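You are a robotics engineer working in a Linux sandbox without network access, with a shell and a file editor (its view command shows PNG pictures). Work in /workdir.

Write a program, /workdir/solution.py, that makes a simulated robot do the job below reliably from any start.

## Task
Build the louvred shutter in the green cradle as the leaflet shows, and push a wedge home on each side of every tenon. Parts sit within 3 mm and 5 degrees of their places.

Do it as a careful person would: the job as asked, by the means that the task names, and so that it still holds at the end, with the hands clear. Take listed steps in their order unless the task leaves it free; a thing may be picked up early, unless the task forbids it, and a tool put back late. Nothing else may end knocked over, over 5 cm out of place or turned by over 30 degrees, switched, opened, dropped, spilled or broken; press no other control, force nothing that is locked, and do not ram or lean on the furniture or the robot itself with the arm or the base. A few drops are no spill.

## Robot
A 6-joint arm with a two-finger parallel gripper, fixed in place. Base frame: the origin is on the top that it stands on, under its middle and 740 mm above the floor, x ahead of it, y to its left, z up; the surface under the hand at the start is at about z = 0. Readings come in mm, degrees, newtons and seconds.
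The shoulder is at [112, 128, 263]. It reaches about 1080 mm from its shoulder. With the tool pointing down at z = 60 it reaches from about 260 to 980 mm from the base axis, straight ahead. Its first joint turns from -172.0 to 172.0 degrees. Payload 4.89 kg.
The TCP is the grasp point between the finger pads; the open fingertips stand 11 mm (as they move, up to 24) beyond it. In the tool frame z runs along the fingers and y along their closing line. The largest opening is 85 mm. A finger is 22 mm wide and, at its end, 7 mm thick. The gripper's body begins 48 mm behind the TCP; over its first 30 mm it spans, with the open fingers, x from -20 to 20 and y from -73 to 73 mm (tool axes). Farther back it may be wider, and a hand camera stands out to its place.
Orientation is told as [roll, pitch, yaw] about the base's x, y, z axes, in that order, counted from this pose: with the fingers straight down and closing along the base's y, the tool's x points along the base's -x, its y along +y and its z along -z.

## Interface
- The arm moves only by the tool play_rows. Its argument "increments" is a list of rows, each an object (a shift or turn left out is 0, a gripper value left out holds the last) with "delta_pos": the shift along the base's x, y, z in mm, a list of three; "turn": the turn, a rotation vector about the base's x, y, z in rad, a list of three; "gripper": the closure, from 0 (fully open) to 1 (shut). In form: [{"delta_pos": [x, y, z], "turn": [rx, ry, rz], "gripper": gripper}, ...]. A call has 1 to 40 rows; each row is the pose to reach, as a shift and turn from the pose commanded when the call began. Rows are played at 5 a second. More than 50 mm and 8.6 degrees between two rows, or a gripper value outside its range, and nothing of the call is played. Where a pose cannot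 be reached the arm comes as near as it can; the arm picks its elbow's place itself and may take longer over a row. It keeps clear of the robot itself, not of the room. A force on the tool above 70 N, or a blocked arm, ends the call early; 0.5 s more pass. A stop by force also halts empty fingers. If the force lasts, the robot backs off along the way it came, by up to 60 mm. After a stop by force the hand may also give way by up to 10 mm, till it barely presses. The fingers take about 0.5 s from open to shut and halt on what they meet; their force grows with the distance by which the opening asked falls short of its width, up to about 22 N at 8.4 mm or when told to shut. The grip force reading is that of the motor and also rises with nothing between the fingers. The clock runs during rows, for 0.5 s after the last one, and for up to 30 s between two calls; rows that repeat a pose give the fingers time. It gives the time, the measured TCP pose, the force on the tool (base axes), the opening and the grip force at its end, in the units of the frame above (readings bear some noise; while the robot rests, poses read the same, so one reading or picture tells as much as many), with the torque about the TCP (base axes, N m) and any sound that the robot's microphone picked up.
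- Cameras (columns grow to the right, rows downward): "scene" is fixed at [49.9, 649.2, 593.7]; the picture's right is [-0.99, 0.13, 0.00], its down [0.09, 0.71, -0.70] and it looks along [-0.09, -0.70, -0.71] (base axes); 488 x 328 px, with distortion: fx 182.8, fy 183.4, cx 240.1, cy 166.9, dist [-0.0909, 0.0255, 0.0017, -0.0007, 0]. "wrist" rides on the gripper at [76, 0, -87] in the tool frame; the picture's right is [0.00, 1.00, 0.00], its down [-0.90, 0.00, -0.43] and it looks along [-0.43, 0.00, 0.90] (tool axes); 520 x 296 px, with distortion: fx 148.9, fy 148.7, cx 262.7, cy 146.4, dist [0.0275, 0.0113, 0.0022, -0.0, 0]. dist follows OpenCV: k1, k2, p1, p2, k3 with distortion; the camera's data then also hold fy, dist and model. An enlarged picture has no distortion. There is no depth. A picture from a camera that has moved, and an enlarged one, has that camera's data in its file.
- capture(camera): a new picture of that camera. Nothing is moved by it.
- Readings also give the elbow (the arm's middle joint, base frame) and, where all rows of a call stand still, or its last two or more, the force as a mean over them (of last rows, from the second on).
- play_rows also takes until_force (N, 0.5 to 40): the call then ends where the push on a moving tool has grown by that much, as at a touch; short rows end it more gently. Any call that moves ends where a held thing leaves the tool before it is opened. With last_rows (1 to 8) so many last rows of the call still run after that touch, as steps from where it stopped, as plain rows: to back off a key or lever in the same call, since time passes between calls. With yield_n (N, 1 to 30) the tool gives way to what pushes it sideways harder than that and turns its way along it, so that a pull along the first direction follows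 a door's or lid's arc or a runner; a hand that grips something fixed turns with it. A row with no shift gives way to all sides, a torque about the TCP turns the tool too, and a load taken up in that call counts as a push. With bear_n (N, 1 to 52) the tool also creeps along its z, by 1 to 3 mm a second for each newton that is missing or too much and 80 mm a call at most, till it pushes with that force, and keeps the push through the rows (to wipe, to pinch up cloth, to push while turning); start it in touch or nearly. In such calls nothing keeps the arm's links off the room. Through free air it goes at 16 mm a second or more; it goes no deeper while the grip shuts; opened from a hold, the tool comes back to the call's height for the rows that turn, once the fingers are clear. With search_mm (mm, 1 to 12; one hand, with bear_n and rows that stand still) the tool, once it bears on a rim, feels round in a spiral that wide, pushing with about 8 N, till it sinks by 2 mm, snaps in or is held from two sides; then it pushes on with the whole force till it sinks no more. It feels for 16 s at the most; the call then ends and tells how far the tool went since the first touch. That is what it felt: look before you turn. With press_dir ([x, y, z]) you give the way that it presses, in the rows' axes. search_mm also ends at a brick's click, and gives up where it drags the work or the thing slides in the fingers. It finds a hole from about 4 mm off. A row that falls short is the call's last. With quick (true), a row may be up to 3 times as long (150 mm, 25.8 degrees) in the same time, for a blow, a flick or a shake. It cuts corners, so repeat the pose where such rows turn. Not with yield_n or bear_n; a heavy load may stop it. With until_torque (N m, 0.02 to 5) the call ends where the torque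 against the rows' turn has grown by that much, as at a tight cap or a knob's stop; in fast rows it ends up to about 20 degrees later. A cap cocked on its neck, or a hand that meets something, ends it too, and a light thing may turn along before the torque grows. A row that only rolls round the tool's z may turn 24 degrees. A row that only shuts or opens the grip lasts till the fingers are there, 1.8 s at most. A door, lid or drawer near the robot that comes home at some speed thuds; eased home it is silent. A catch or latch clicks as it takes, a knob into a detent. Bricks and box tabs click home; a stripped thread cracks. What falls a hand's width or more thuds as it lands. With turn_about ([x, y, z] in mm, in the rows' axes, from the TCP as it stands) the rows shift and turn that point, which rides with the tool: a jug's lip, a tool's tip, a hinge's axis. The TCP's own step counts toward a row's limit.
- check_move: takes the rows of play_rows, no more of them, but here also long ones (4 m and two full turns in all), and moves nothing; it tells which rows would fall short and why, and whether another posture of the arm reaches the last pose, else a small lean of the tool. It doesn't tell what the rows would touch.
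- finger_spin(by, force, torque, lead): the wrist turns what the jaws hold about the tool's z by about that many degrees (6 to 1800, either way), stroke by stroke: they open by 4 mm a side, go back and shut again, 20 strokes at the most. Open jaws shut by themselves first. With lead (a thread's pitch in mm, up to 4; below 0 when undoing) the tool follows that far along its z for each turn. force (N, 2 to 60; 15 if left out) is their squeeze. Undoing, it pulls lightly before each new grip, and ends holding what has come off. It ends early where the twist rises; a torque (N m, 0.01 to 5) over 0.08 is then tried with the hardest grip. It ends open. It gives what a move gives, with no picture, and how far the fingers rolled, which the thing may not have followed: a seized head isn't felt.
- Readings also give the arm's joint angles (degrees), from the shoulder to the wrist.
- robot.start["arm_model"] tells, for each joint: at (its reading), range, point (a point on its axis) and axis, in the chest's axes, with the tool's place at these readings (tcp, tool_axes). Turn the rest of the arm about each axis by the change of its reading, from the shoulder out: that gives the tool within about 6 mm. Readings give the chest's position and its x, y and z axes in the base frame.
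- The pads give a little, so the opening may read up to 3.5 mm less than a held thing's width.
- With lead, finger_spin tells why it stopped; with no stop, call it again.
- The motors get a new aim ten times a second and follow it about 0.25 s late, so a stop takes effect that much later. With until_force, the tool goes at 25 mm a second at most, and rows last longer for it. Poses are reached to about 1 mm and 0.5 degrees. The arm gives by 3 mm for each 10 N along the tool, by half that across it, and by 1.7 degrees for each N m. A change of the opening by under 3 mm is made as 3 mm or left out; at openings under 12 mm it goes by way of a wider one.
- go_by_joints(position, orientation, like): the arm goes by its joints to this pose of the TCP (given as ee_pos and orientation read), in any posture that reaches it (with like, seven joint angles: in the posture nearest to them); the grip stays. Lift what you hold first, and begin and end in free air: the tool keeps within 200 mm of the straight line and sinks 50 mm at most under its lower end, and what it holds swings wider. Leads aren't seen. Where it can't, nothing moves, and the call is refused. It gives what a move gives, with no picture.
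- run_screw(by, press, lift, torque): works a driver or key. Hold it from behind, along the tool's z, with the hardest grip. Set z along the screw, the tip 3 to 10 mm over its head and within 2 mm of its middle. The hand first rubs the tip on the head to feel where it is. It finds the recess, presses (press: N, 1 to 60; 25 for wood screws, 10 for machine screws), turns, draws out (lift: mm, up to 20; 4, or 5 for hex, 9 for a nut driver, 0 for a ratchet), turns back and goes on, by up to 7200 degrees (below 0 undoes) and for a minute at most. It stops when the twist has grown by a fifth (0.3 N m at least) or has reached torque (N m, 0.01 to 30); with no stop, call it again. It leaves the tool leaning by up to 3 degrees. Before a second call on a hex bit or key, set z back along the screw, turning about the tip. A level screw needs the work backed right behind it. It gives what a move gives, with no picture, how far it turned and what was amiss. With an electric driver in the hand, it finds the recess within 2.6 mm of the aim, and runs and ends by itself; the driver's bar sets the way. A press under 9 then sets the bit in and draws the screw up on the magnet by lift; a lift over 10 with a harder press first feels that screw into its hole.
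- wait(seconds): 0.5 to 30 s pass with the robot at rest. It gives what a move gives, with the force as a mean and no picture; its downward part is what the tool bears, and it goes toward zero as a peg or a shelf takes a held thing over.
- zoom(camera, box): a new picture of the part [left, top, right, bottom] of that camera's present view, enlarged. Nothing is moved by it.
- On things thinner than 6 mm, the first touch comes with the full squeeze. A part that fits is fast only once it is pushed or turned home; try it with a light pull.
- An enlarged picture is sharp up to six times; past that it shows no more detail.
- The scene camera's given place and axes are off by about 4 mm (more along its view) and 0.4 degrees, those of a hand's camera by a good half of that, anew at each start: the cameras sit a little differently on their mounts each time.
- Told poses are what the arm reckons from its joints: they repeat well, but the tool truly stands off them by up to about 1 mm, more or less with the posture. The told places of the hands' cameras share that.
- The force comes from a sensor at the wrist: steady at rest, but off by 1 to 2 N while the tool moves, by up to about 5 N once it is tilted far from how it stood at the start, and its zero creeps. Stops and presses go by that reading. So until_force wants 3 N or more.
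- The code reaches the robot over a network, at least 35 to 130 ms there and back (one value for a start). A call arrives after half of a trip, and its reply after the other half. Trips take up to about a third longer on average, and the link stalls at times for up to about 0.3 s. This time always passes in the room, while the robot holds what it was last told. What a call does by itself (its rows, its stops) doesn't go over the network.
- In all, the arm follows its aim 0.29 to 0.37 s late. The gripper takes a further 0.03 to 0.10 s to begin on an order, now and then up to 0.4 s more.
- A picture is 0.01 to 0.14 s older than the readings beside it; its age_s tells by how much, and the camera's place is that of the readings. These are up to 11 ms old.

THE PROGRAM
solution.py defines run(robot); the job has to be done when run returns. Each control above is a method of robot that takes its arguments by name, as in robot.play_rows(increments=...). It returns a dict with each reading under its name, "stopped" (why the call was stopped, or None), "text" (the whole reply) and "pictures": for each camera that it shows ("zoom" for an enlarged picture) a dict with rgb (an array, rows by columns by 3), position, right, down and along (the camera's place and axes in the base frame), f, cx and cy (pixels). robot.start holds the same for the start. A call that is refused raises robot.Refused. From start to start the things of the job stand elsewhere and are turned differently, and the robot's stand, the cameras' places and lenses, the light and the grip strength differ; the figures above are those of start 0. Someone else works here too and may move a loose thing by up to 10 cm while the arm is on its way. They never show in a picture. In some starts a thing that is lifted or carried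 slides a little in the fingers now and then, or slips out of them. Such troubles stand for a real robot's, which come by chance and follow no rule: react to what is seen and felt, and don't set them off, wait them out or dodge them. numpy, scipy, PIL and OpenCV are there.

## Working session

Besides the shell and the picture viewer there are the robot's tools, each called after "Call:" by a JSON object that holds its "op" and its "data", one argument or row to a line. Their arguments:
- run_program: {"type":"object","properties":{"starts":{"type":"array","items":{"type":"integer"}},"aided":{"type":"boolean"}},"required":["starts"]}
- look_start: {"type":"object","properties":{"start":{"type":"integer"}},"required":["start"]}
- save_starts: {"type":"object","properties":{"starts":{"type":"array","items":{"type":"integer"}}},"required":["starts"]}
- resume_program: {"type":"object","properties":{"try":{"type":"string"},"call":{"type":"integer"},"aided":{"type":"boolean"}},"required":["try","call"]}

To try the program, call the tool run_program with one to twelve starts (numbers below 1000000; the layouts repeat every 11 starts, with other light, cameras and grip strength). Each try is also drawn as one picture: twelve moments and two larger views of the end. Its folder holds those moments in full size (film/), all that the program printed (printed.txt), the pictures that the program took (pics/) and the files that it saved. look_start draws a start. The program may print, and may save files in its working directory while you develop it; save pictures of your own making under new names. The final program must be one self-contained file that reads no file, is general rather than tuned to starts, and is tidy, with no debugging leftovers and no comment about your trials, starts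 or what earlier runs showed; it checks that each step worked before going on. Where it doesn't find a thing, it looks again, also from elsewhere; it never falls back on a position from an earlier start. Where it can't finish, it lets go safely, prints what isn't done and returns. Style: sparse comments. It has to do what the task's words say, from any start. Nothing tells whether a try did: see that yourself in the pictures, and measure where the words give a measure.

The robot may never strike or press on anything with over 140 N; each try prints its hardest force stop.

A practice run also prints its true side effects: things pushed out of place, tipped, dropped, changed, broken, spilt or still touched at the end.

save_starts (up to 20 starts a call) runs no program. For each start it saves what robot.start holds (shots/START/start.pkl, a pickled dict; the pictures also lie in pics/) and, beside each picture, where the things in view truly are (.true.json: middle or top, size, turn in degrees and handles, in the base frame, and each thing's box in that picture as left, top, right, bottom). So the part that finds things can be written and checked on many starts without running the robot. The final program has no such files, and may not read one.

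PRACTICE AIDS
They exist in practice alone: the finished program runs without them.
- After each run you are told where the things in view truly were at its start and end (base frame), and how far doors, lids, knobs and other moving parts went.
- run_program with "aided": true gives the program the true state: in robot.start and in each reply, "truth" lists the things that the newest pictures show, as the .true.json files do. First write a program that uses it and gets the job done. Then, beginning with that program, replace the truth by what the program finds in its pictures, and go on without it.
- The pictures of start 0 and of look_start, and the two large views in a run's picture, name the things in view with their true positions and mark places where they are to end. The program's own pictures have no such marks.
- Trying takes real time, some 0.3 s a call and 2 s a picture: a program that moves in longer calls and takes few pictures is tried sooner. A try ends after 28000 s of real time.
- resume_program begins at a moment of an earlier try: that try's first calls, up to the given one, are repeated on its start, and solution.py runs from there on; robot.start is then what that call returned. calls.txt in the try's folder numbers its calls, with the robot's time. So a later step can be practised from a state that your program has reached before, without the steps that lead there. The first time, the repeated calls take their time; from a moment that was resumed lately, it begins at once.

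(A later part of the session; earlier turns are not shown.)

```bash
cd /workdir; cat dev/f_hand.py
```

```text
# ---------------------------------------------------------------- picking and fitting parts


class Seat:
    """Where a part is let go: its pose on the first of the marks, how far it has sunk below the rim by then,
    the push that it takes, the offset from which it is first sighted, and how far it then drops by itself."""

    def __init__(self, marks, local, depth=0, push=0, hover=(0, 0, 0), drop=0):
        self.marks, self.base = marks, marks[0] if marks else None
        self.local, self.depth, self.push, self.hover, self.drop = local, depth, push, vec(*hover), drop

    @property
    def T(self):
        return self.base.T @ self.local if self.base else self.local

    def both_ways(self):
        return [self, Seat(self.marks, self.local @ level(0, 0, 0, 180), self.depth, self.push, self.hover, self.drop)]


class Fitter(Scout):
    NUDGES = [(0, 0), (0, 0.9), (0, -0.9), (1.4, 0), (-1.4, 0), (0, 0), (0.9, 1.8), (-0.9, -1.8), (-2.4, 0.5), (2.4, -0.5)]

    def __init__(self, arm):
        super().__init__(arm)
        self.grasp, self.taken, self.failed = None, None, []

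    def room_at(self, T, widths, obstacles, way):
        """The least slack of the hand at a pose and on the way out of it."""
        least = MARGIN
        for d in way:
            q = joints_for(shifted(T, d))
            for width in widths if not norm(d) else widths[:1]:
                least = min(least, self.slack(q, hand_boxes(width), obstacles))
                if least < 0.5:
                    return least
        return least

    def holds_of(self, part):
        """The grasps that can take the part as it lies: (cost, its pose, grasp, opening)."""
        obstacles, floor, found = self.obstacles(part), self.floor(part.place), []
        for turn, grasp in itertools.product(part.shape.turns, part.shape.grasps):
            T = part.T @ turn @ grasp.pick
            if T[2, 2] > -0.5 or abs((part.T @ grasp.tool)[2, 1]) > 0.3 or joints_for(T) is None:
                continue
            T = shifted(T, np.clip(floor + 1.2 - finger_boxes(grasp.width).at(T).corners()[..., 2].min(), 0, 2) * Z)
            for gap in (18, 9):
                way = [0 * Z, -15 * T[:3, 2], -45 * T[:3, 2], 30 * Z]
                room = self.room_at(T, (grasp.width + gap, grasp.width), obstacles, way)
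                if room >= 0.5:
                    cost = grasp.cost + 18 - gap + 3 * max(0, 5 - room) + 20 * self.failed.count(grasp)
                    found.append((cost, part.T @ turn, grasp, grasp.width + gap))
                    break
        return sorted(found, key=lambda hold: hold[0])

    def choose(self, part, seats, holds):
        """The best hold that also serves one of the seats: (cost, hold, seat), or None."""
        obstacles, bulk, best = self.obstacles(part), self.bulk(part), (np.inf, None, None)
        for hold in holds:
            cost, T, grasp, _ = hold
            for rank, seat in enumerate(seats):
                if cost + rank / 4 >= best[0]:
                    break
                tool = seat.T @ grasp.tool
                q = joints_for(tool)
                if q is None or tool[2, 2] > -0.5 or abs(tool[2, 1]) > 0.1:
                    continue
                way = [0 * Z, 20 * Z, (seat.depth + 30) * Z + seat.hover, 15 * Z - 40 * tool[:3, 2]]
                room = self.room_at(tool, (grasp.width + 9, grasp.width), obstacles, way)
                if room < 0.5:
                    continue
                low = part.shape.solid.at(seat.T).corners().reshape(-1, 3)
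                low = low[low[:, 2] < low[:, 2].min() + 1] + (seat.depth + 4) * Z
                hidden = bulk.hide((tool @ LENS)[:3, 3] + (seat.depth + 4) * Z, low).mean()
                twist = abs(q[5] - joints_for(T @ grasp.pick)[5])
                total = cost + rank / 4 + 3 * max(0, 6 - room) + 25 * hidden + twist / 40
                if total < best[0]:
                    best = total, hold, seat
        return best if best[1] else None

    def shove_poses(self, part, d):
        """Ways to set a fingertip behind a lying part, just off its floor: (cost, the tool's pose, opening)."""
        obstacles, poses = self.obstacles(part), []
        foot, across = vec(*part.place[:2], self.floor(part.place) + 2), cross(Z, d)
        for lean, yaw, rolled in itertools.product([0] + both(15, 28, 40), (90, 270, 0, 180), (0, 1)):
            R = tool_turn(heading(d) + yaw, lean * (1 - rolled), lean * rolled)
            # Tips that point ahead would ride up on the part, so then the lower finger pushes alone.
            ahead = max(0, R[:, 2] @ d)
            opening = 11 / ahead if rolled and ahead > 0.1 else 0
            low = finger_boxes(opening).corners().reshape(-1, 3) @ R.T
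            low = low[low[:, 2] < low[:, 2].min() + 0.1]
            for side in [0] + both(3, 6, 9)[:int(np.ptp(low @ across) / 3.5)] if lean or not rolled else []:
                T = pose(foot - low.mean(0) + side * across, R)
                while hand_boxes(opening).at(T).gap(part.solid, 5) < 4:
                    T = shifted(T, -2 * d)
                if self.room_at(T, [opening], obstacles, [0 * Z, 25 * Z]) >= 1:
                    poses.append((abs(lean) + abs(side) + ahead * (15 if rolled else 130), T, opening))
                    break
        return sorted(poses, key=lambda option: option[0])

    def shoves(self, part):
        """Ways to push a lying part along, the best first: (the tool's first pose, opening, shift)."""
        obstacles, lifted, found = self.obstacles(part), shifted(part.T, 2 * Z), []
        bearing = heading(min(self.boards() + [self.cradle], key=lambda thing: norm(thing.place - part.place)).T[:3, 0])
        least = min(0.3, part.shape.solid.at(lifted).gap(obstacles, 1) - 0.3)
        for way in range(0, 360, 15):
            d, able = rot(Z, bearing + way) @ X, None
            for length in range(10, 151, 10):
                moved = part.shape.solid.at(shifted(lifted, length * d))
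                if moved.gap(obstacles, 1) < least or self.floor(part.place + length * d) != self.floor(part.place):
                    break
                able = self.shove_poses(part, d) if able is None else able
                while able and self.room_at(able[0][1], able[0][2:], obstacles, [(length + 5) * d, length * d + 25 * Z]) < 1:
                    able = able[1:]
                if able and length in (20, 30, 40, 60, 90, 120, 150):
                    found.append((able[0][0] + length / 3 - 2 * moved.gap(self.bulk(part), 15), *able[0][1:], length * d))
        return [shove[1:] for shove in sorted(found, key=lambda shove: shove[0])]

    def line(self, goal, step, opening=None, **options):
        return self.arm.play(between(self.arm.aim, goal, step, 3), opening, **options)

    def rise(self, by, step, **options):
        return self.line(shifted(self.arm.aim, by * Z), step, **options)

    def touch(self, depth):
        """Feels downward; True if something was met."""
        self.rise(-depth, 1.5, until_force=4)
        return bool(self.arm.stopped)

    def bear(self, force, depth):
        """Pushes downward, giving way by the depth at most; True once the force is reached.

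        The loaded arm gives outward too, so it is steered against that."""
        arm, start = self.arm, self.arm.T[:3, 3].copy()
        inward = 0.12 * unit((SHOULDER - start) * (1, 1, 0))
        for _ in range(16):
            drift = arm.T[:3, 3] - start
            if arm.force[2] > force or -drift[2] > depth:
                break
            way = inward * (arm.force[2] > 8 or force > 20 and drift[2] > -1) - Z
            step = np.clip((force - arm.force[2]) / 3, 2, 5) * way - 0.7 * np.clip(drift, -1, 1) * (1, 1, 0)
            if not self.line(shifted(arm.aim, step), 1.3):
                return False
            self.st('bear ' + str((arm.T[:2, 3] - start[:2]).round(1)), start[2] - arm.T[2, 3])
        return arm.force[2] > force

    def feel_round(self):
        """Searches in a spiral for the hole on whose rim the held part stands."""
        arm = self.arm
        if arm.play([arm.aim] * 2, bear_n=10, search_mm=3, press_dir=[0, 0, -1]):
            arm.aim = shifted(arm.T, -GIVE * arm.force)

    def shove(self, part, first, opening, shift):
        arm, d = self.arm, unit(shift)
        self.travel(shifted(first, 25 * Z), opening)
        self.check_place(part)
        part.sure = False
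        if self.line(shifted(first, 3 * Z), 5, until_force=4) and self.touch(9):
            self.st('shove floor', arm.T[2, 3] - first[2, 3])
            self.rise(1.2, 2)
            goal = shifted(arm.aim, shift + 5 * d)
            for k in range(6):
                if self.line(shifted(goal, 0.3 * k * Z), 4, until_force=8):
                    break
                self.st('shoved', (arm.T - first)[:3, 3] @ d)
            part.T = shifted(part.T, max(0, (arm.T - first)[:3, 3] @ d - 5) * d)
            self.line(shifted(arm.aim, 2 * Z - 3 * d), 4)
        self.rise(25, 8)

    def check_place(self, part):
        """Makes sure, from where the hand is, that the part still lies as it did."""
        picture = self.arm.picture(part.solid.corners(), 1.3)
        fit = Fit(part.shape, part.T, [picture], resting(part.T, 2.5, 3, 0.1, 0.6), self.bulk(part))
        say('pre', part.name, fm(inv(part.T) @ fit.T), round(fit.support, 2), fit.count)
        if fit.count > 10 and (fit.support < 0.42 or apart(fit.T, part.T)[0] > 5):
            raise Lost(part, "is not where it was")
        part.T = fit.T

    def check_hold(self):
        if abs(self.arm.width + 1 - self.grasp.width) > 4.5 or self.arm.squeeze < 8:
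            part, self.held = self.held, None
            part.T = self.arm.T @ self.grip
            raise Lost(part, "is not in the fingers")

    def reach_down(self, part, grasp, opening):
        """Brings the open fingers round the part; gives the tool's pose that belongs to the grasp."""
        arm, tool = self.arm, part.T @ grasp.pick
        lowest = [finger_boxes(width).at(tool).corners()[..., 2].min() for width in (opening, grasp.width)]
        floor = self.floor(part.place)
        low = lowest[1] - floor < 3
        goal = shifted(tool, 2.5 * Z * low)
        self.line(shifted(goal, -38 * tool[:3, 2]), 10)
        if not self.line(goal, 4, until_force=7):
            left = (goal[:3, 3] - arm.T[:3, 3]) @ tool[:3, 2]
            self.line(shifted(arm.T, Z if left < 2.5 else -45 * tool[:3, 2]), 10)
            if left >= 2.5:
                raise Lost(part, "is not where the fingers went")
        if low and self.touch(5.5 + lowest[0] - floor):
            # A thin part is taken with the fingertips just off the surface, whose height is felt.
            tool = shifted(tool, (arm.T[2, 3] - tool[2, 3] + lowest[0] - floor) * Z)
            self.st('floor', tool[2, 3] - goal[2, 3] + 2.5)
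            self.rise(lowest[0] - lowest[1] + 1.0, 2)
        return tool

    def draw_clear(self):
        """Draws the held part sideways if it lies under something; True if it did."""
        aim, load = self.arm.aim, self.load().at(self.arm.aim)
        hand, obstacles = hand_boxes(self.arm.width) + self.load(), self.obstacles()
        overhang = Boxes.join(t.solid for t in self.things if t.shape is LEAFLET)
        if load.at(pose(20 * Z)).gap(overhang, 5) > 2:
            return False
        for reach in (20, 35, 50, 70):
            goals = [shifted(aim, 12 * Z + reach * rot(Z, way) @ X) for way in range(0, 360, 20)]
            goal = max(goals, key=lambda T: min(self.slack(joints_for(shifted(T, d * Z)), hand, obstacles) for d in (0, 30)))
            if self.slack(joints_for(goal), hand, obstacles) > 5:
                self.rise(10, 3, until_force=8)
                self.line(goal, 5, until_force=10)
                return True
        return False

    def pick(self, part, hold):
        arm = self.arm
        _, part.T, grasp, opening = hold
        tool = part.T @ grasp.pick
        self.failed.append(grasp)
        self.travel(shifted(tool, -45 * tool[:3, 2]), opening)
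        self.failed.pop()
        self.check_place(part)
        self.failed.append(grasp)
        tool = self.reach_down(part, grasp, opening)
        self.st('down')
        arm.play([arm.aim] * 4, 0)
        self.st('shut')
        self.held, self.grasp = part, grasp
        off = inv(tool) @ arm.T
        self.grip = self.taken = inv(grasp.tool @ pose(off[:3, 3] * (1, 0, 1)))
        self.check_hold()
        self.failed.pop()
        if not self.draw_clear():
            self.rise(20, 4, until_force=14)
        self.st('lift')
        self.check_hold()
        if self.room_at(arm.aim, [arm.width], self.obstacles(), [25 * Z]) > 1:
            self.rise(25, 12)
            self.check_hold()

    def find_held(self, picture, lenient):
        """Settles how the part sits in the fingers: as it was taken, unless it is seen to have slid."""
        part, shape = self.held, self.held.shape
        T, bulk = picture.tool @ self.taken, self.bulk()
        pads = T @ self.grasp.pads
        fit = Fit(shape, T, [picture], freedom(pads, (1.3, 1, 0), (0.5, 0.6 if shape is WEDGE else 2, 0.7)), bulk)
        loose = freedom(pads, (1.3 if shape in STILES else 4, 1, 4), (0.5, 4, 0.8))
        slid, fallen = (Fit(shape, shifted(T, -drop * Z), [picture], loose, bulk) for drop in (0, 11))
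        if fallen.support > slid.support + 0.05 and shape is not WEDGE:
            slid = fallen
        say('  held', fm(inv(pads) @ fit.T @ inv(T) @ pads), round(fit.support, 2), fit.count, 'slid', fm(inv(pads) @ slid.T @ inv(T) @ pads), round(slid.support, 2))
        gain = slid.support - fit.support - 0.14 * (shape is WEDGE and not lenient)
        part.T = slid.T if gain > 0.025 else fit.T
        self.grip = inv(picture.tool) @ part.T
        if gain > 0.1 and not lenient:
            self.taken = self.grip

    def sight(self, seat, goal, doubt=1.0, lenient=False):
        """Finds the held part and its base in one picture; gives the part's goal as that picture has it."""
        arm, part = self.arm, self.held
        self.check_hold()
        corners = part.shape.solid.at(arm.T @ self.grip).corners().reshape(-1, 3)
        mouth = apply(seat.T, part.shape.foot + seat.depth * Z + ring(30, 24, 0))
        picture = arm.picture(np.vstack([corners, mouth]))
        self.find_held(picture, lenient)
        if not seat.base:
            return goal
        marks, frame = Shape(), goal @ inv(seat.local)
        for thing in seat.marks:
            marks.include(thing.shape, inv(seat.base.T) @ thing.T)
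        # Seen lengthwise, the edges of the cradle's ends lie too close together to be told apart.
        twists = freedom(goal, (doubt * (seat.base is not self.cradle), doubt, 0), (0, 0, 0.2 * doubt))
        fit = Fit(marks, frame, [picture], twists, self.bulk(*seat.marks) + part.solid, doubt >= 1)
        say('  base', fm(inv(seat.T) @ fit.T @ seat.local), round(fit.support, 2), fit.count)
        return fit.T @ seat.local if fit.support > 0.5 and fit.count > 15 else goal

    def servo(self, goal):
        """Brings the held part's foot to the goal. The joints stick, so each try takes a short run-up."""
        arm, foot = self.arm, self.held.shape.foot
        tool = goal @ inv(self.grip)
        side = unit(cross(Z, tool[:3, 3] - SHOULDER))
        for k in range(5):
            arm.play([shifted(tool, 2 * (-1) ** k * side + 3 * Z)] * 2 + [tool])
            miss = apply(goal, foot) - apply(arm.T @ self.grip, foot)
            say('  servo', miss, round(apart(arm.T, tool)[1], 2))
            if norm(miss[:2]) < 0.3 + 0.05 * k and abs(miss[2]) < 1 or arm.force[2] > 3.5:
                break
            arm.aim = shifted(arm.aim, -miss * (0.5 if norm(miss) < 1.2 else 0.9))

    def height_over(self, goal):
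        foot = self.held.shape.foot
        return (apply(self.arm.T @ self.grip, foot) - apply(goal, foot))[2]

    def insert(self, seat):
        """Lines the held part up by sight and lowers it by feel; where it meets the rim, it tries anew."""
        arm, part = self.arm, self.held
        hover = shifted(seat.T, (seat.depth + 30) * Z + seat.hover)
        self.travel(hover @ inv(self.grip))
        for k, nudge in enumerate(self.NUDGES):
            if k == 0 or part.shape is WEDGE:
                self.line(hover @ inv(self.grip), 12)
                goal = self.sight(seat, seat.T, lenient=k in (3, 5, 7))
                if seat.hover[2]:
                    self.servo(shifted(goal, (seat.depth + 24 + seat.hover[2]) * Z))
                self.line(shifted(goal, (seat.depth + 6) * Z) @ inv(self.grip), 5, until_force=4)
            if part.shape is not WEDGE:
                goal = self.sight(seat, goal, 0.4)
            if self.height_over(goal) < seat.depth + 8 and not arm.stopped or k:
                self.servo(shifted(goal @ pose((*nudge, 0)), (seat.depth + 3) * Z))
                self.line(shifted(arm.aim, -9 * Z), 1.2, until_force=4)
            above = self.height_over(goal) - seat.depth
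            self.st('rim', above)
            if -4 < above < 9 and part.shape not in STILES:
                if not -1.5 < above < 1:
                    # The foot stands on the rim, which tells how far the part has slid in the fingers.
                    self.grip = self.taken = self.grip @ pose((0, 0, np.clip(above, -1, 0.5) - above))
                if part.shape is not WEDGE:
                    self.feel_round()
                    self.st('search', self.height_over(goal) - seat.depth)
            if self.height_over(goal) < seat.depth - 4 and self.press_in(seat, goal):
                part.T = shifted(seat.T, -seat.drop * Z)
                return
            self.line(shifted(arm.T, max(4, seat.depth + 5 - self.height_over(goal)) * Z), 3)
        raise Trouble(f"the {part.name} does not go in")

    def press_in(self, seat, goal):
        if self.height_over(goal) > 0.5:
            self.rise(-self.height_over(goal), 2, until_force=6)
        self.st('in', self.height_over(goal))
        if seat.push:
            self.bear(seat.push, max(0, self.height_over(goal)) + 4)
        self.check_hold()
        return self.height_over(goal) < (4.5 if seat.push else 3.5)

    def set_down(self, seat):
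        arm, part = self.arm, self.held
        self.travel(shifted(seat.T, 30 * Z) @ inv(self.grip))
        self.sight(seat, seat.T)
        self.line(shifted(seat.T, 6 * Z) @ inv(self.grip), 5, until_force=5)
        self.touch(16)
        self.st('set', self.height_over(seat.T))
        part.T = seat.T

    def release(self):
        arm = self.arm
        self.rise(arm.T[2, 3] - arm.aim[2, 3] + 0.3, 2)
        self.st('ease')
        arm.play([arm.aim] * 3, self.grasp.width + 9)
        self.held = None
        self.line(shifted(arm.aim, -16 * arm.aim[:3, 2]), 5)
        self.line(shifted(arm.aim, -24 * arm.aim[:3, 2] + 15 * Z), 15)

    def tip_poses(self, top):
        """The tool's poses with the shut fingertips on a point of the shutter, the best first."""
        obstacles, options = self.obstacles(), []
        for yaw, pitch in itertools.product(range(0, 360, 90), [0] + both(8, 16)):
            R = tool_turn(heading(self.cradle.T[:3, 0]) + yaw, pitch)
            T = pose(top - tip_reach(0) * R[:, 2] + 6 * abs(R[2, 0]) * Z, R)
            if self.room_at(T, [0], obstacles, [12 * Z, 30 * Z]) > 4:
                twist = abs(joints_for(shifted(T, 12 * Z))[5] - self.arm.q[5])
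                options.append((abs(pitch) + 4 * (yaw % 180 == 0) + twist / 60, T))
        if not options:
            raise Trouble("no room to press")
        return [T for _, T in sorted(options, key=lambda option: option[0])]

    def press(self, top, force, unless_below=-np.inf):
        """Presses on a point with the shut fingertips; gives how far above the point they are then stopped."""
        arm = self.arm
        for T in self.tip_poses(top)[:3]:
            self.travel(shifted(T, 22 * Z), 0)
            height = arm.T[2, 3] - T[2, 3] if self.touch(30) else None
            self.st('touch', height)
            done = height is None or height < unless_below or self.bear(force, 18)
            if done and arm.force[2] > 10:
                self.line(shifted(arm.T, 4 * Z), 4)
                height = arm.T[2, 3] - T[2, 3] if self.touch(9) else None
                self.st('retouch', height)
            self.line(shifted(T, 24 * Z), 10)
            if done:
                return height
        raise Trouble("the push could not be made")
```

```bash
cd /workdir; cat dev/e_scout.py dev/e_plan.py
```

```text
# ---------------------------------------------------------------- finding the kit


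class Lost(Trouble):
    """A part is not where it was thought to be."""

    def __init__(self, part, why):
        super().__init__(f"the {part.name} {why}")
        self.part = part


def area(T, hx, hy, heights=(0,), step=30):
    xs, ys = (np.linspace(-h, h, 2 + int(2 * h / step)) for h in (hx, hy))
    return apply(T, list(itertools.product(xs, ys, heights)))


BEHIND = level(0, 183, 0)


class Scout(Pilot):
    """Finds the cradle, the boards and the parts."""

    def __init__(self, arm):
        super().__init__(arm)
        self.cradle, self.site, self.cast = None, None, 0.0
        self.decoys, self.last_lost = collections.defaultdict(list), {}

    def loose(self, shape):
        return [t for t in self.things if t.shape is shape and not t.seat]

    def missing(self, shape):
        return KIT[shape] - sum(t.shape is shape for t in self.things)

    def on_table(self, points, margin=0):
        within = (np.abs(apply(inv(self.site), points)[..., :2] + (0, 15)) < vec(610, 370) + margin).all(-1)
        return within & (np.linalg.norm(points - SHOULDER, axis=-1) < 1080 + margin)

    def boards(self):
        return [t for t in self.things if t.shape in BOARDS]

    def stage(self):
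        """The upper stile once it is fitted: a wedge may come to lie on it."""
        return Boxes.join(t.solid for t in self.things if t.shape is UPPER and t.seat)

    def floors(self):
        return Boxes.join(t.solid for t in self.boards() + [self.cradle]) + self.stage()

    def floor(self, p):
        return float(tops_under(self.floors(), p))

    def woodwork(self, *but):
        """All that is known and might be mistaken for a part."""
        return self.bulk(self.cradle, *self.boards(), *but) + self.cradle.solid[1:]

    def hunt(self, shape, pictures):
        return Hunt(shape, pictures, self, self.woodwork(), self.on_table)

    def at_rest(self, shape, T):
        """The nearest pose in which the shape rests flat on what is under it."""
        rest = max(shape.rests, key=lambda rest: rest[2, :3] @ T[2, :3])
        up = T[:3, :3] @ rest[2, :3]
        return pose((*T[:2, 3], self.floor(T[:3, 3]) + rest[2, 3]), rot(cross(up, Z), angle(up, Z)) @ T[:3, :3])

    def find_site(self):
        """Finds the cradle, and from three views of it how the wrist camera sits on its mount."""
        arm = self.arm
        pictures = [Picture(arm.robot.start["pictures"]["scene"]), Picture(arm.lens, arm)]
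        C = find_cradle(pictures)
        for yaw in (40, -40):
            if C is None:
                arm.play([pose(arm.aim[:3, 3], tool_turn(yaw))])
                pictures += [Picture(arm.robot.capture(camera=name)["pictures"][name], rider)
                             for name, rider in (("scene", None), ("wrist", arm))]
                C = find_cradle(pictures)
        if C is None:
            raise Trouble("the cradle is not in sight")
        self.cradle = Thing(CRADLE, C)
        self.things, self.site, self.room = [self.cradle], C, ROOM.at(C)
        self.unseen = Boxes.spans((-650, 650, -450, 400, 0, 145)).at(C) + LEAFLET.solid.grown((75, 25, 25)).at(C @ BEHIND)
        pictures = [self.look(area(C, 180, 80, [12]), 280, but=self.things, yaws=[heading(C[:3, 0]) + yaw])
                    for yaw in (90, 0, 270)]
        tries = []
        for depth in [0] + both(2, 4.5, 7):
            arm.mount = pose(depth * Z)
            tries.append((Fit(CRADLE, C, pictures, resting(C, 5, 1.5), calibrate=True), arm.mount))
        fit, arm.mount = max(tries, key=lambda option: option[0].support)
        say('cradle', fm(fit.T), fit.support, fm(arm.mount))
        if fit.support < 0.4:
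            raise Trouble("the cradle is not recognised")
        self.cradle.T = fit.T

    def scan(self, x, y, hx, hy, distance, slants, zoom):
        """Pictures of a stretch of the table from each of the slants."""
        points = area(self.site @ level(x, y, 0), hx, hy, (0, 60))
        raised = self.stage().corners().reshape(-1, 3)
        raised = raised[(np.abs(apply(inv(self.site), raised)[:, :2] - (x, y)) < (hx, hy)).all(1)]
        points, pictures = np.vstack([points[self.on_table(points, 20)], np.repeat(raised, 6, 0)]), []
        for slant in slants:
            try:
                self.face(points[::7], distance, [self.site[:3, :3] @ vec(*slant, -1)], self.things)
            except Trouble:
                continue
            pictures += self.arm.mosaic(points, zoom)
        return pictures

    def survey(self):
        pictures = self.scan(-380, -20, 240, 300, 420, [(0, 0), (0, 0.6), (-0.6, 0)], 2.2)
        pictures += self.scan(380, -60, 240, 320, 420, [(0, 0), (0, 0.55), (0, -0.55)], 2.6)
        table = area(self.cradle.T @ level(0, -110, 0), 600, 260)[None]
        warmth = [sample(p, tints(p)[0] - tints(p)[2], table)[p.holds(table)] for p in pictures]
        self.cast = float(np.percentile(np.concatenate(warmth), 35))
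        self.find_leaflet(pictures)
        self.find_boards(pictures)
        for shape in KIT:
            self.gather(shape, pictures)
        for shape in (LOWER, UPPER, RAIL, SLAT):
            self.seek(shape, self.cradle.place)
            if self.missing(shape):
                raise Trouble(f"a {NAMES[shape]} is not to be found")
        self.unseen = Boxes()

    def find_leaflet(self, pictures):
        """Finds the leaflet's stand behind the cradle; the room's walls go by it."""
        guesses = [self.cradle.T @ BEHIND @ level(x, y, 0) for x in [0] + both(30, 60, 90) for y in (0, 25, -25)]
        fits = []
        for T in guesses:
            fits.append(Fit(LEAFLET, T, pictures, resting(T, 12, 2)))
            if fits[-1].support > 0.7:
                break
        fit = max(fits, key=lambda fit: fit.support)
        say('leaflet', len(fits), round(fit.support, 2), fm(inv(self.cradle.T) @ fit.T))
        if fit.support < 0.5:
            raise Trouble("the leaflet is not to be found")
        self.things.append(Thing(LEAFLET, fit.T))
        self.site = fit.T @ inv(BEHIND)
        self.room = ROOM.at(self.site)

    def find_boards(self, pictures):
        """Finds the two boards and the parts that stand in their racks."""
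        hunt, kinds = self.hunt(SLAT_BOARD, pictures), list(BOARDS)
        while kinds:
            score, T = hunt.best()
            if score < 0.4:
                raise Trouble("a parts board is not to be found")
            hunt.strike(T)
            fits = []
            for kind, yaw in itertools.product(kinds, (0, 180)):
                stocked, (shape, places) = Shape().include(kind, np.eye(4)), BOARDS[kind]
                for place in places:
                    stocked.include(shape, place)
                fits.append((Fit(stocked, T @ level(0, 0, 0, yaw), pictures, resting(T, 5, 2), self.bulk()), kind))
            fit, kind = max(fits, key=lambda option: option[0].support)
            say('board', round(score, 2), [round(f.support, 2) for f, _ in fits], fm(fit.T))
            kinds.remove(kind)
            self.things.append(Thing(kind, fit.T))
            shape, places = BOARDS[kind]
            poses = fit.T @ np.array(places)
            scores = self.hunt(shape, pictures).scores(poses)
            say('  racked', scores)
            self.things += [Thing(shape, T) for T in poses[scores > 0]]

    def gather(self, shape, pictures):
        """Adds the missing parts of a kind that the pictures show."""
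        if not self.missing(shape):
            return
        hunt = self.hunt(shape, pictures)
        for _ in range(self.missing(shape) + 2):
            score, T = hunt.best()
            say('hunt', NAMES[shape], round(score, 2), T is not None and fm(T))
            if score < 0.22:
                return
            kind, T = self.which_stile(T, pictures) if shape in STILES else (shape, T)
            hunt.strike(T)
            if self.missing(kind):
                self.things.append(Thing(kind, T, sure=False, known=False))
            if not self.missing(shape):
                return

    def which_stile(self, T, pictures):
        """Tells the stiles apart by their slots. Another part at a stile's end may have drawn the pose along."""
        fits = []
        for x in [0] + both(25, 50, 75, 100):
            guess = T @ level(x, 0, 0)
            fits += [(Fit(kind, guess, pictures, freedom(guess, (10, 3, 3), (3, 2, 2)), self.bulk()), kind)
                     for kind in STILES]
            fit, kind = max(fits, key=lambda option: option[0].support + 0.04 * (option[1] is LOWER))
            if fit.support > 0.72:
                break
        say('  stile', len(fits), NAMES[kind], round(fit.support, 2))
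        return kind, fit.T

    def seek(self, shape, near):
        """Searches for the missing parts of a kind, first round a place and then all over the table."""
        first = apply(inv(self.site), near)[:2]
        others = sorted(itertools.product((-400, 0, 400), (-200, 140)), key=lambda middle: norm(middle - first))
        for slants in ([(0, 0), (0.1, 0.6), (0.55, -0.2)], [(-0.55, 0.2), (-0.1, -0.55), (0.4, 0.4)]):
            for x, y in [first] + others:
                if not self.missing(shape):
                    return
                pictures = self.scan(x, y, 220, 200, 340, slants, 2.6 if shape is WEDGE else 1.6)
                if pictures:
                    self.gather(shape, pictures)

    def close_up(self, part, slant):
        """A picture from beside the part (or, with a small slant, from above one of its ends)."""
        length = part.T[:3, 0 if part.shape in STILES else 2]
        side = unit(cross(length, Z) if abs(length[2]) < 0.7 else part.T[:3, 1] * (1, 1, 0))
        side = slant * (side if slant > 0.5 else cross(Z, side))
        points = part.solid.grown(10).corners()
        points[..., 2] = np.maximum(points[..., 2], part.solid.corners()[..., 2].min() + 4)
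        return self.look(points, 135 + 0.8 * part.shape.size, [side - Z, -side - Z], [part])

    def inspect(self, part):
        """Looks at a loose part from close by and settles how it lies."""
        try:
            before, pictures = part.T, [self.close_up(part, 0.35), self.close_up(part, 0.9)]
        except Trouble:
            raise Lost(part, "cannot be seen from close by")
        self.recognise(part, pictures)
        if abs(part.T[2, 2]) < 0.7 and abs(before[:3, 2] @ part.T[:3, 2]) < 0.9 or apart(before, part.T)[0] > 12:
            self.recognise(part, pictures + [self.close_up(part, 0.9)])
        part.sure = part.known = True

    def recognise(self, part, pictures):
        shape, size, others = part.shape, part.shape.size, self.bulk(part)
        match = Match(shape, pictures, self, self.woodwork(part), part.T)
        score, T = match.best()
        if score < 0.1:
            raise Lost(part, "is not where it was seen")
        turns = [np.eye(3)]
        if shape in (RAIL, WEDGE):
            turns = [rot(X, flip) @ rot(Z, roll) for flip in (0, 180)[:1 + (abs(T[2, 2]) < 0.7)] for roll in (0, 90)]
        shift, turn, fits = 1 + size / 40, 2 + 100 / size, []
        for R in turns:
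            flat = self.at_rest(shape, T @ pose(R=R))
            fits += [Fit(shape, flat, pictures, resting(flat, 1.5 * shift, turn, 0.4), others),
                     Fit(shape, T @ pose(R=R), pictures, resting(T, shift, turn, 2, 1 + 60 / size), others)]
        scores = match.scores(np.array([fit.T for fit in fits]))
        fit = fits[np.argmax([fit.support - 0.06 * (k % 2) for k, fit in enumerate(fits)] + scores)]
        say('inspect', part.name, round(score, 2), [f'{f.support:.2f}+{s:.2f}' for f, s in zip(fits, scores)], fm(fit.T), 'tilt', round(angle(fit.T[:3, 2], Z), 1))
        if fit.support < 0.4:
            raise Lost(part, "is not recognised")
        part.T = fit.T


# ---------------------------------------------------------------- moving clear of things

TABLE = Boxes.spans((-1500, 1500, -1500, 1500, -60, 0))
# Space that is left to the room, in the cradle's frame: the walls, the shelf and its brackets.
ROOM = Boxes.spans((-1200, 1200, 385, 700, 0, 1500), (-1200, 1200, 165, 700, 585, 1200),
                   (-1200, 1200, 355, 700, 450, 585), (-900, -650, -900, 700, 0, 1500), (650, 900, -900, 700, 0, 1500))
MARGIN = 22.0


class Thing:
    """Something on the table. It is known once it was seen from close by, and sure while that pose holds."""

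    def __init__(self, shape, T, sure=True, known=True):
        self.name, self.shape, self.T = NAMES.get(shape), shape, T
        self.sure, self.known, self.seat = sure, known, None

    @property
    def solid(self):
        return self.shape.solid.at(self.T)

    @property
    def place(self):
        return self.T[:3, 3]


class Pilot:
    """Knows what stands where and finds free ways for the arm."""

    def __init__(self, arm):
        self.arm = arm
        self.things, self.room, self.unseen = [], Boxes(), Boxes()
        self.held, self.grip = None, None

    def bulk(self, *but):
        return Boxes.join(t.solid for t in self.things if t not in but and t is not self.held)

    def obstacles(self, *but):
        return self.bulk(*but) + self.room + self.unseen + TABLE

    def load(self):
        return self.held.shape.solid.at(self.grip) if self.held else Boxes()

    @staticmethod
    def slack(q, hand, obstacles, leeway=0):
        """How far the arm and the hand (boxes in the tool's frame) keep off the obstacles."""
        if q is None:
            return -np.inf
        T, links = arm_frames(q)
        hand = hand.at(T)
        if not self_clear(q, links, hand, leeway):
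            return -np.inf
        return min(hand.gap(obstacles, MARGIN), links[1:].gap(obstacles, MARGIN + 8) - 8)

    def route(self, goal, width):
        """Joint angles along a free way to the goal, or None."""
        hand, obstacles = hand_boxes(width) + self.load(), self.obstacles()
        start, ends = self.arm.aim, [joints_for(self.arm.aim), joints_for(goal)]
        if ends[0] is None:
            ends[0] = self.arm.q
        gaps = [self.slack(q, hand, obstacles) for q in ends]
        if gaps[1] < 1:
            return None
        cramped, gaps[0] = np.isinf(gaps[0]), max(self.slack(ends[0], hand, obstacles, 60), -40)

        def free(a, b, margin, leeway):
            steps = int(np.abs((b - a) * (1, 1, 1, 0.5, 0.5, 0.25)).max() / 1.5) + 1
            for k in sorted(range(1, steps + 1), key=lambda k: -(k & -k)):
                q = a + (b - a) * k / steps
                p = arm_frames(q)[0][:3, 3]
                near = [norm(p - T[:3, 3]) for T in (start, goal)]
                need = min(margin, *(min(gap - 1, margin / 2) + 0.12 * max(0, d - 25) for gap, d in zip(gaps, near)))
                slack = self.slack(q, hand, obstacles, leeway)
                # Close to its own body, the arm may stay that close while it gets away.
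                if slack < need and not (np.isinf(slack) and near[0] < 60 and cramped):
                    return False
            return True

        def raised(T, height):
            inward = unit((SHOULDER - T[:3, 3]) * (1, 1, 0))
            for pull in (0, 0.3, 0.7, -0.4, -1):
                q = joints_for(shifted(T, max(0, height - T[2, 3]) * (Z + pull * inward)))
                if self.slack(q, hand, obstacles) > -np.inf:
                    return q

        def ways():
            # The empty hand crosses above whatever may have been moved.
            high = not self.held and norm((goal - start)[:2, 3]) > 100
            for height in [180, 220] * high + [0, *range(90, 420, 40)]:
                yield [ends[0], raised(start, height), raised(goal, height), ends[1]]
            random, detours = np.random.default_rng(1), []
            lifts = [[raised(T, T[2, 3] + rise) for rise in (0, 50, 120)] + [joints_for(shifted(T, -60 * T[:3, 2]))]
                     for T in (start, goal)]
            for _ in range(400):
                a, b = (options[random.integers(4)] for options in lifts)
                if a is not None and b is not None:
                    via = a + (b - a) * random.uniform(0.1, 0.9, 6) + random.normal(size=6) * (12, 12, 12, 12, 8, 15)
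                    way = [ends[0], a, np.clip(via, JOINT_LOW + 2, JOINT_HIGH - 2), b, ends[1]]
                    if arm_frames(way[2])[0][2, 3] < 480:
                        detours.append(way)
            yield from sorted(detours, key=lambda way: np.linalg.norm(np.diff(way, axis=0), axis=1).sum())

        for limits in ((MARGIN - 1, 0), (9, 0), (7, 9)):
            for way in ways():
                if all(q is not None for q in way) and all(free(a, b, *limits) for a, b in zip(way, way[1:])):
                    return way
        return None

    def travel(self, goal, opening=None):
        """Goes to the goal through free air, starting and ending softly."""
        arm = self.arm
        width = arm.width if opening is None else opening
        way = self.route(goal, width)
        if way is None:
            raise Trouble("no free way")
        fine = [way[0]] + [a + (b - a) * k / 24 for a, b in zip(way, way[1:]) for k in range(1, 25)]
        poses = [arm_frames(q)[0] for q in fine]
        rows = np.cumsum([1e-6] + [max(np.array(apart(A, B)) / (46, 8)) + 1e-6 for A, B in zip(poses, poses[1:])])
        count = int(np.ceil(rows[-1] + 1.5))
        pace = np.minimum(1.0, 0.2 + 0.45 * np.minimum(np.arange(count) + 0.5, np.arange(count)[::-1]))
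        marks = np.cumsum(pace) / pace.sum() * rows[-1]
        path = [arm_frames([np.interp(m, rows, joint) for joint in np.transpose(fine)])[0] for m in marks[:-1]]
        pause = [arm.aim] * 2 if width < arm.width - 10 else []
        if not arm.play(pause + path + [goal], opening):
            raise Trouble("the way was cut short")

    def viewpoints(self, points, distance, directions, but=(), yaws=range(0, 360, 15)):
        """Tool poses from which the camera sees the points along one of the directions, best first."""
        points = np.reshape(points, (-1, 3))
        middle = (points.min(0) + points.max(0)) / 2
        hand, obstacles, bulk = hand_boxes(self.arm.width) + self.load(), self.obstacles(), self.bulk(*but)
        options = []
        for direction, yaw, pitch, roll in itertools.product(directions, yaws, (0, 12, -14, 26, -28, 40), (0, 16, -16)):
            R = tool_turn(yaw, pitch, roll)
            axes = R @ LENS[:3, :3]
            local = unit(direction) @ axes
            flat = np.clip(local[:2] / max(local[2], 0.1), (-0.4, -0.55), (0.4, -0.22))
            ray = axes @ unit([*flat, 1])
            T = pose(middle - distance * ray - R @ LENS[:3, 3], R)
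            q = joints_for(T)
            if q is not None:
                turn = np.abs(q - self.arm.q).max()
                options.append((angle(ray, direction) + 0.12 * (abs(pitch) + abs(roll)) + 0.08 * turn, T, q))
        options.sort(key=lambda option: option[0])
        ranked = []
        for cost, T, q in options:
            if len(ranked) > 2 and cost > ranked[2][0]:
                break
            if self.slack(q, hand, obstacles) < MARGIN - 4:
                continue
            camera = T @ LENS
            local = apply(inv(camera), points)
            hidden = (bulk + hand.grown(3).at(T) + STAND + arm_frames(q)[1][:2]).hide(camera[:3, 3], points, 3.0)
            hidden |= (np.abs(local[:, :2]) > local[:, 2:] * (1.5, 0.85)).any(1)
            ranked = sorted(ranked + [(cost + 90 * hidden.mean(), T)], key=lambda option: option[0])
        return [T for _, T in ranked[:4]]

    def face(self, points, distance, directions=(-Z,), but=(), **limits):
        """Goes where the points can be seen."""
        for stretch in (1.0, 1.3, 0.8, 1.7):
            for T in self.viewpoints(points, distance * stretch, directions, but, **limits):
                if self.route(T, self.arm.width) is not None:
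                    return self.travel(T)
        raise Trouble("no place to look from")

    def look(self, points, distance, directions=(-Z,), but=(), **limits):
        self.face(points, distance, directions, but, **limits)
        return self.arm.picture(points)
```

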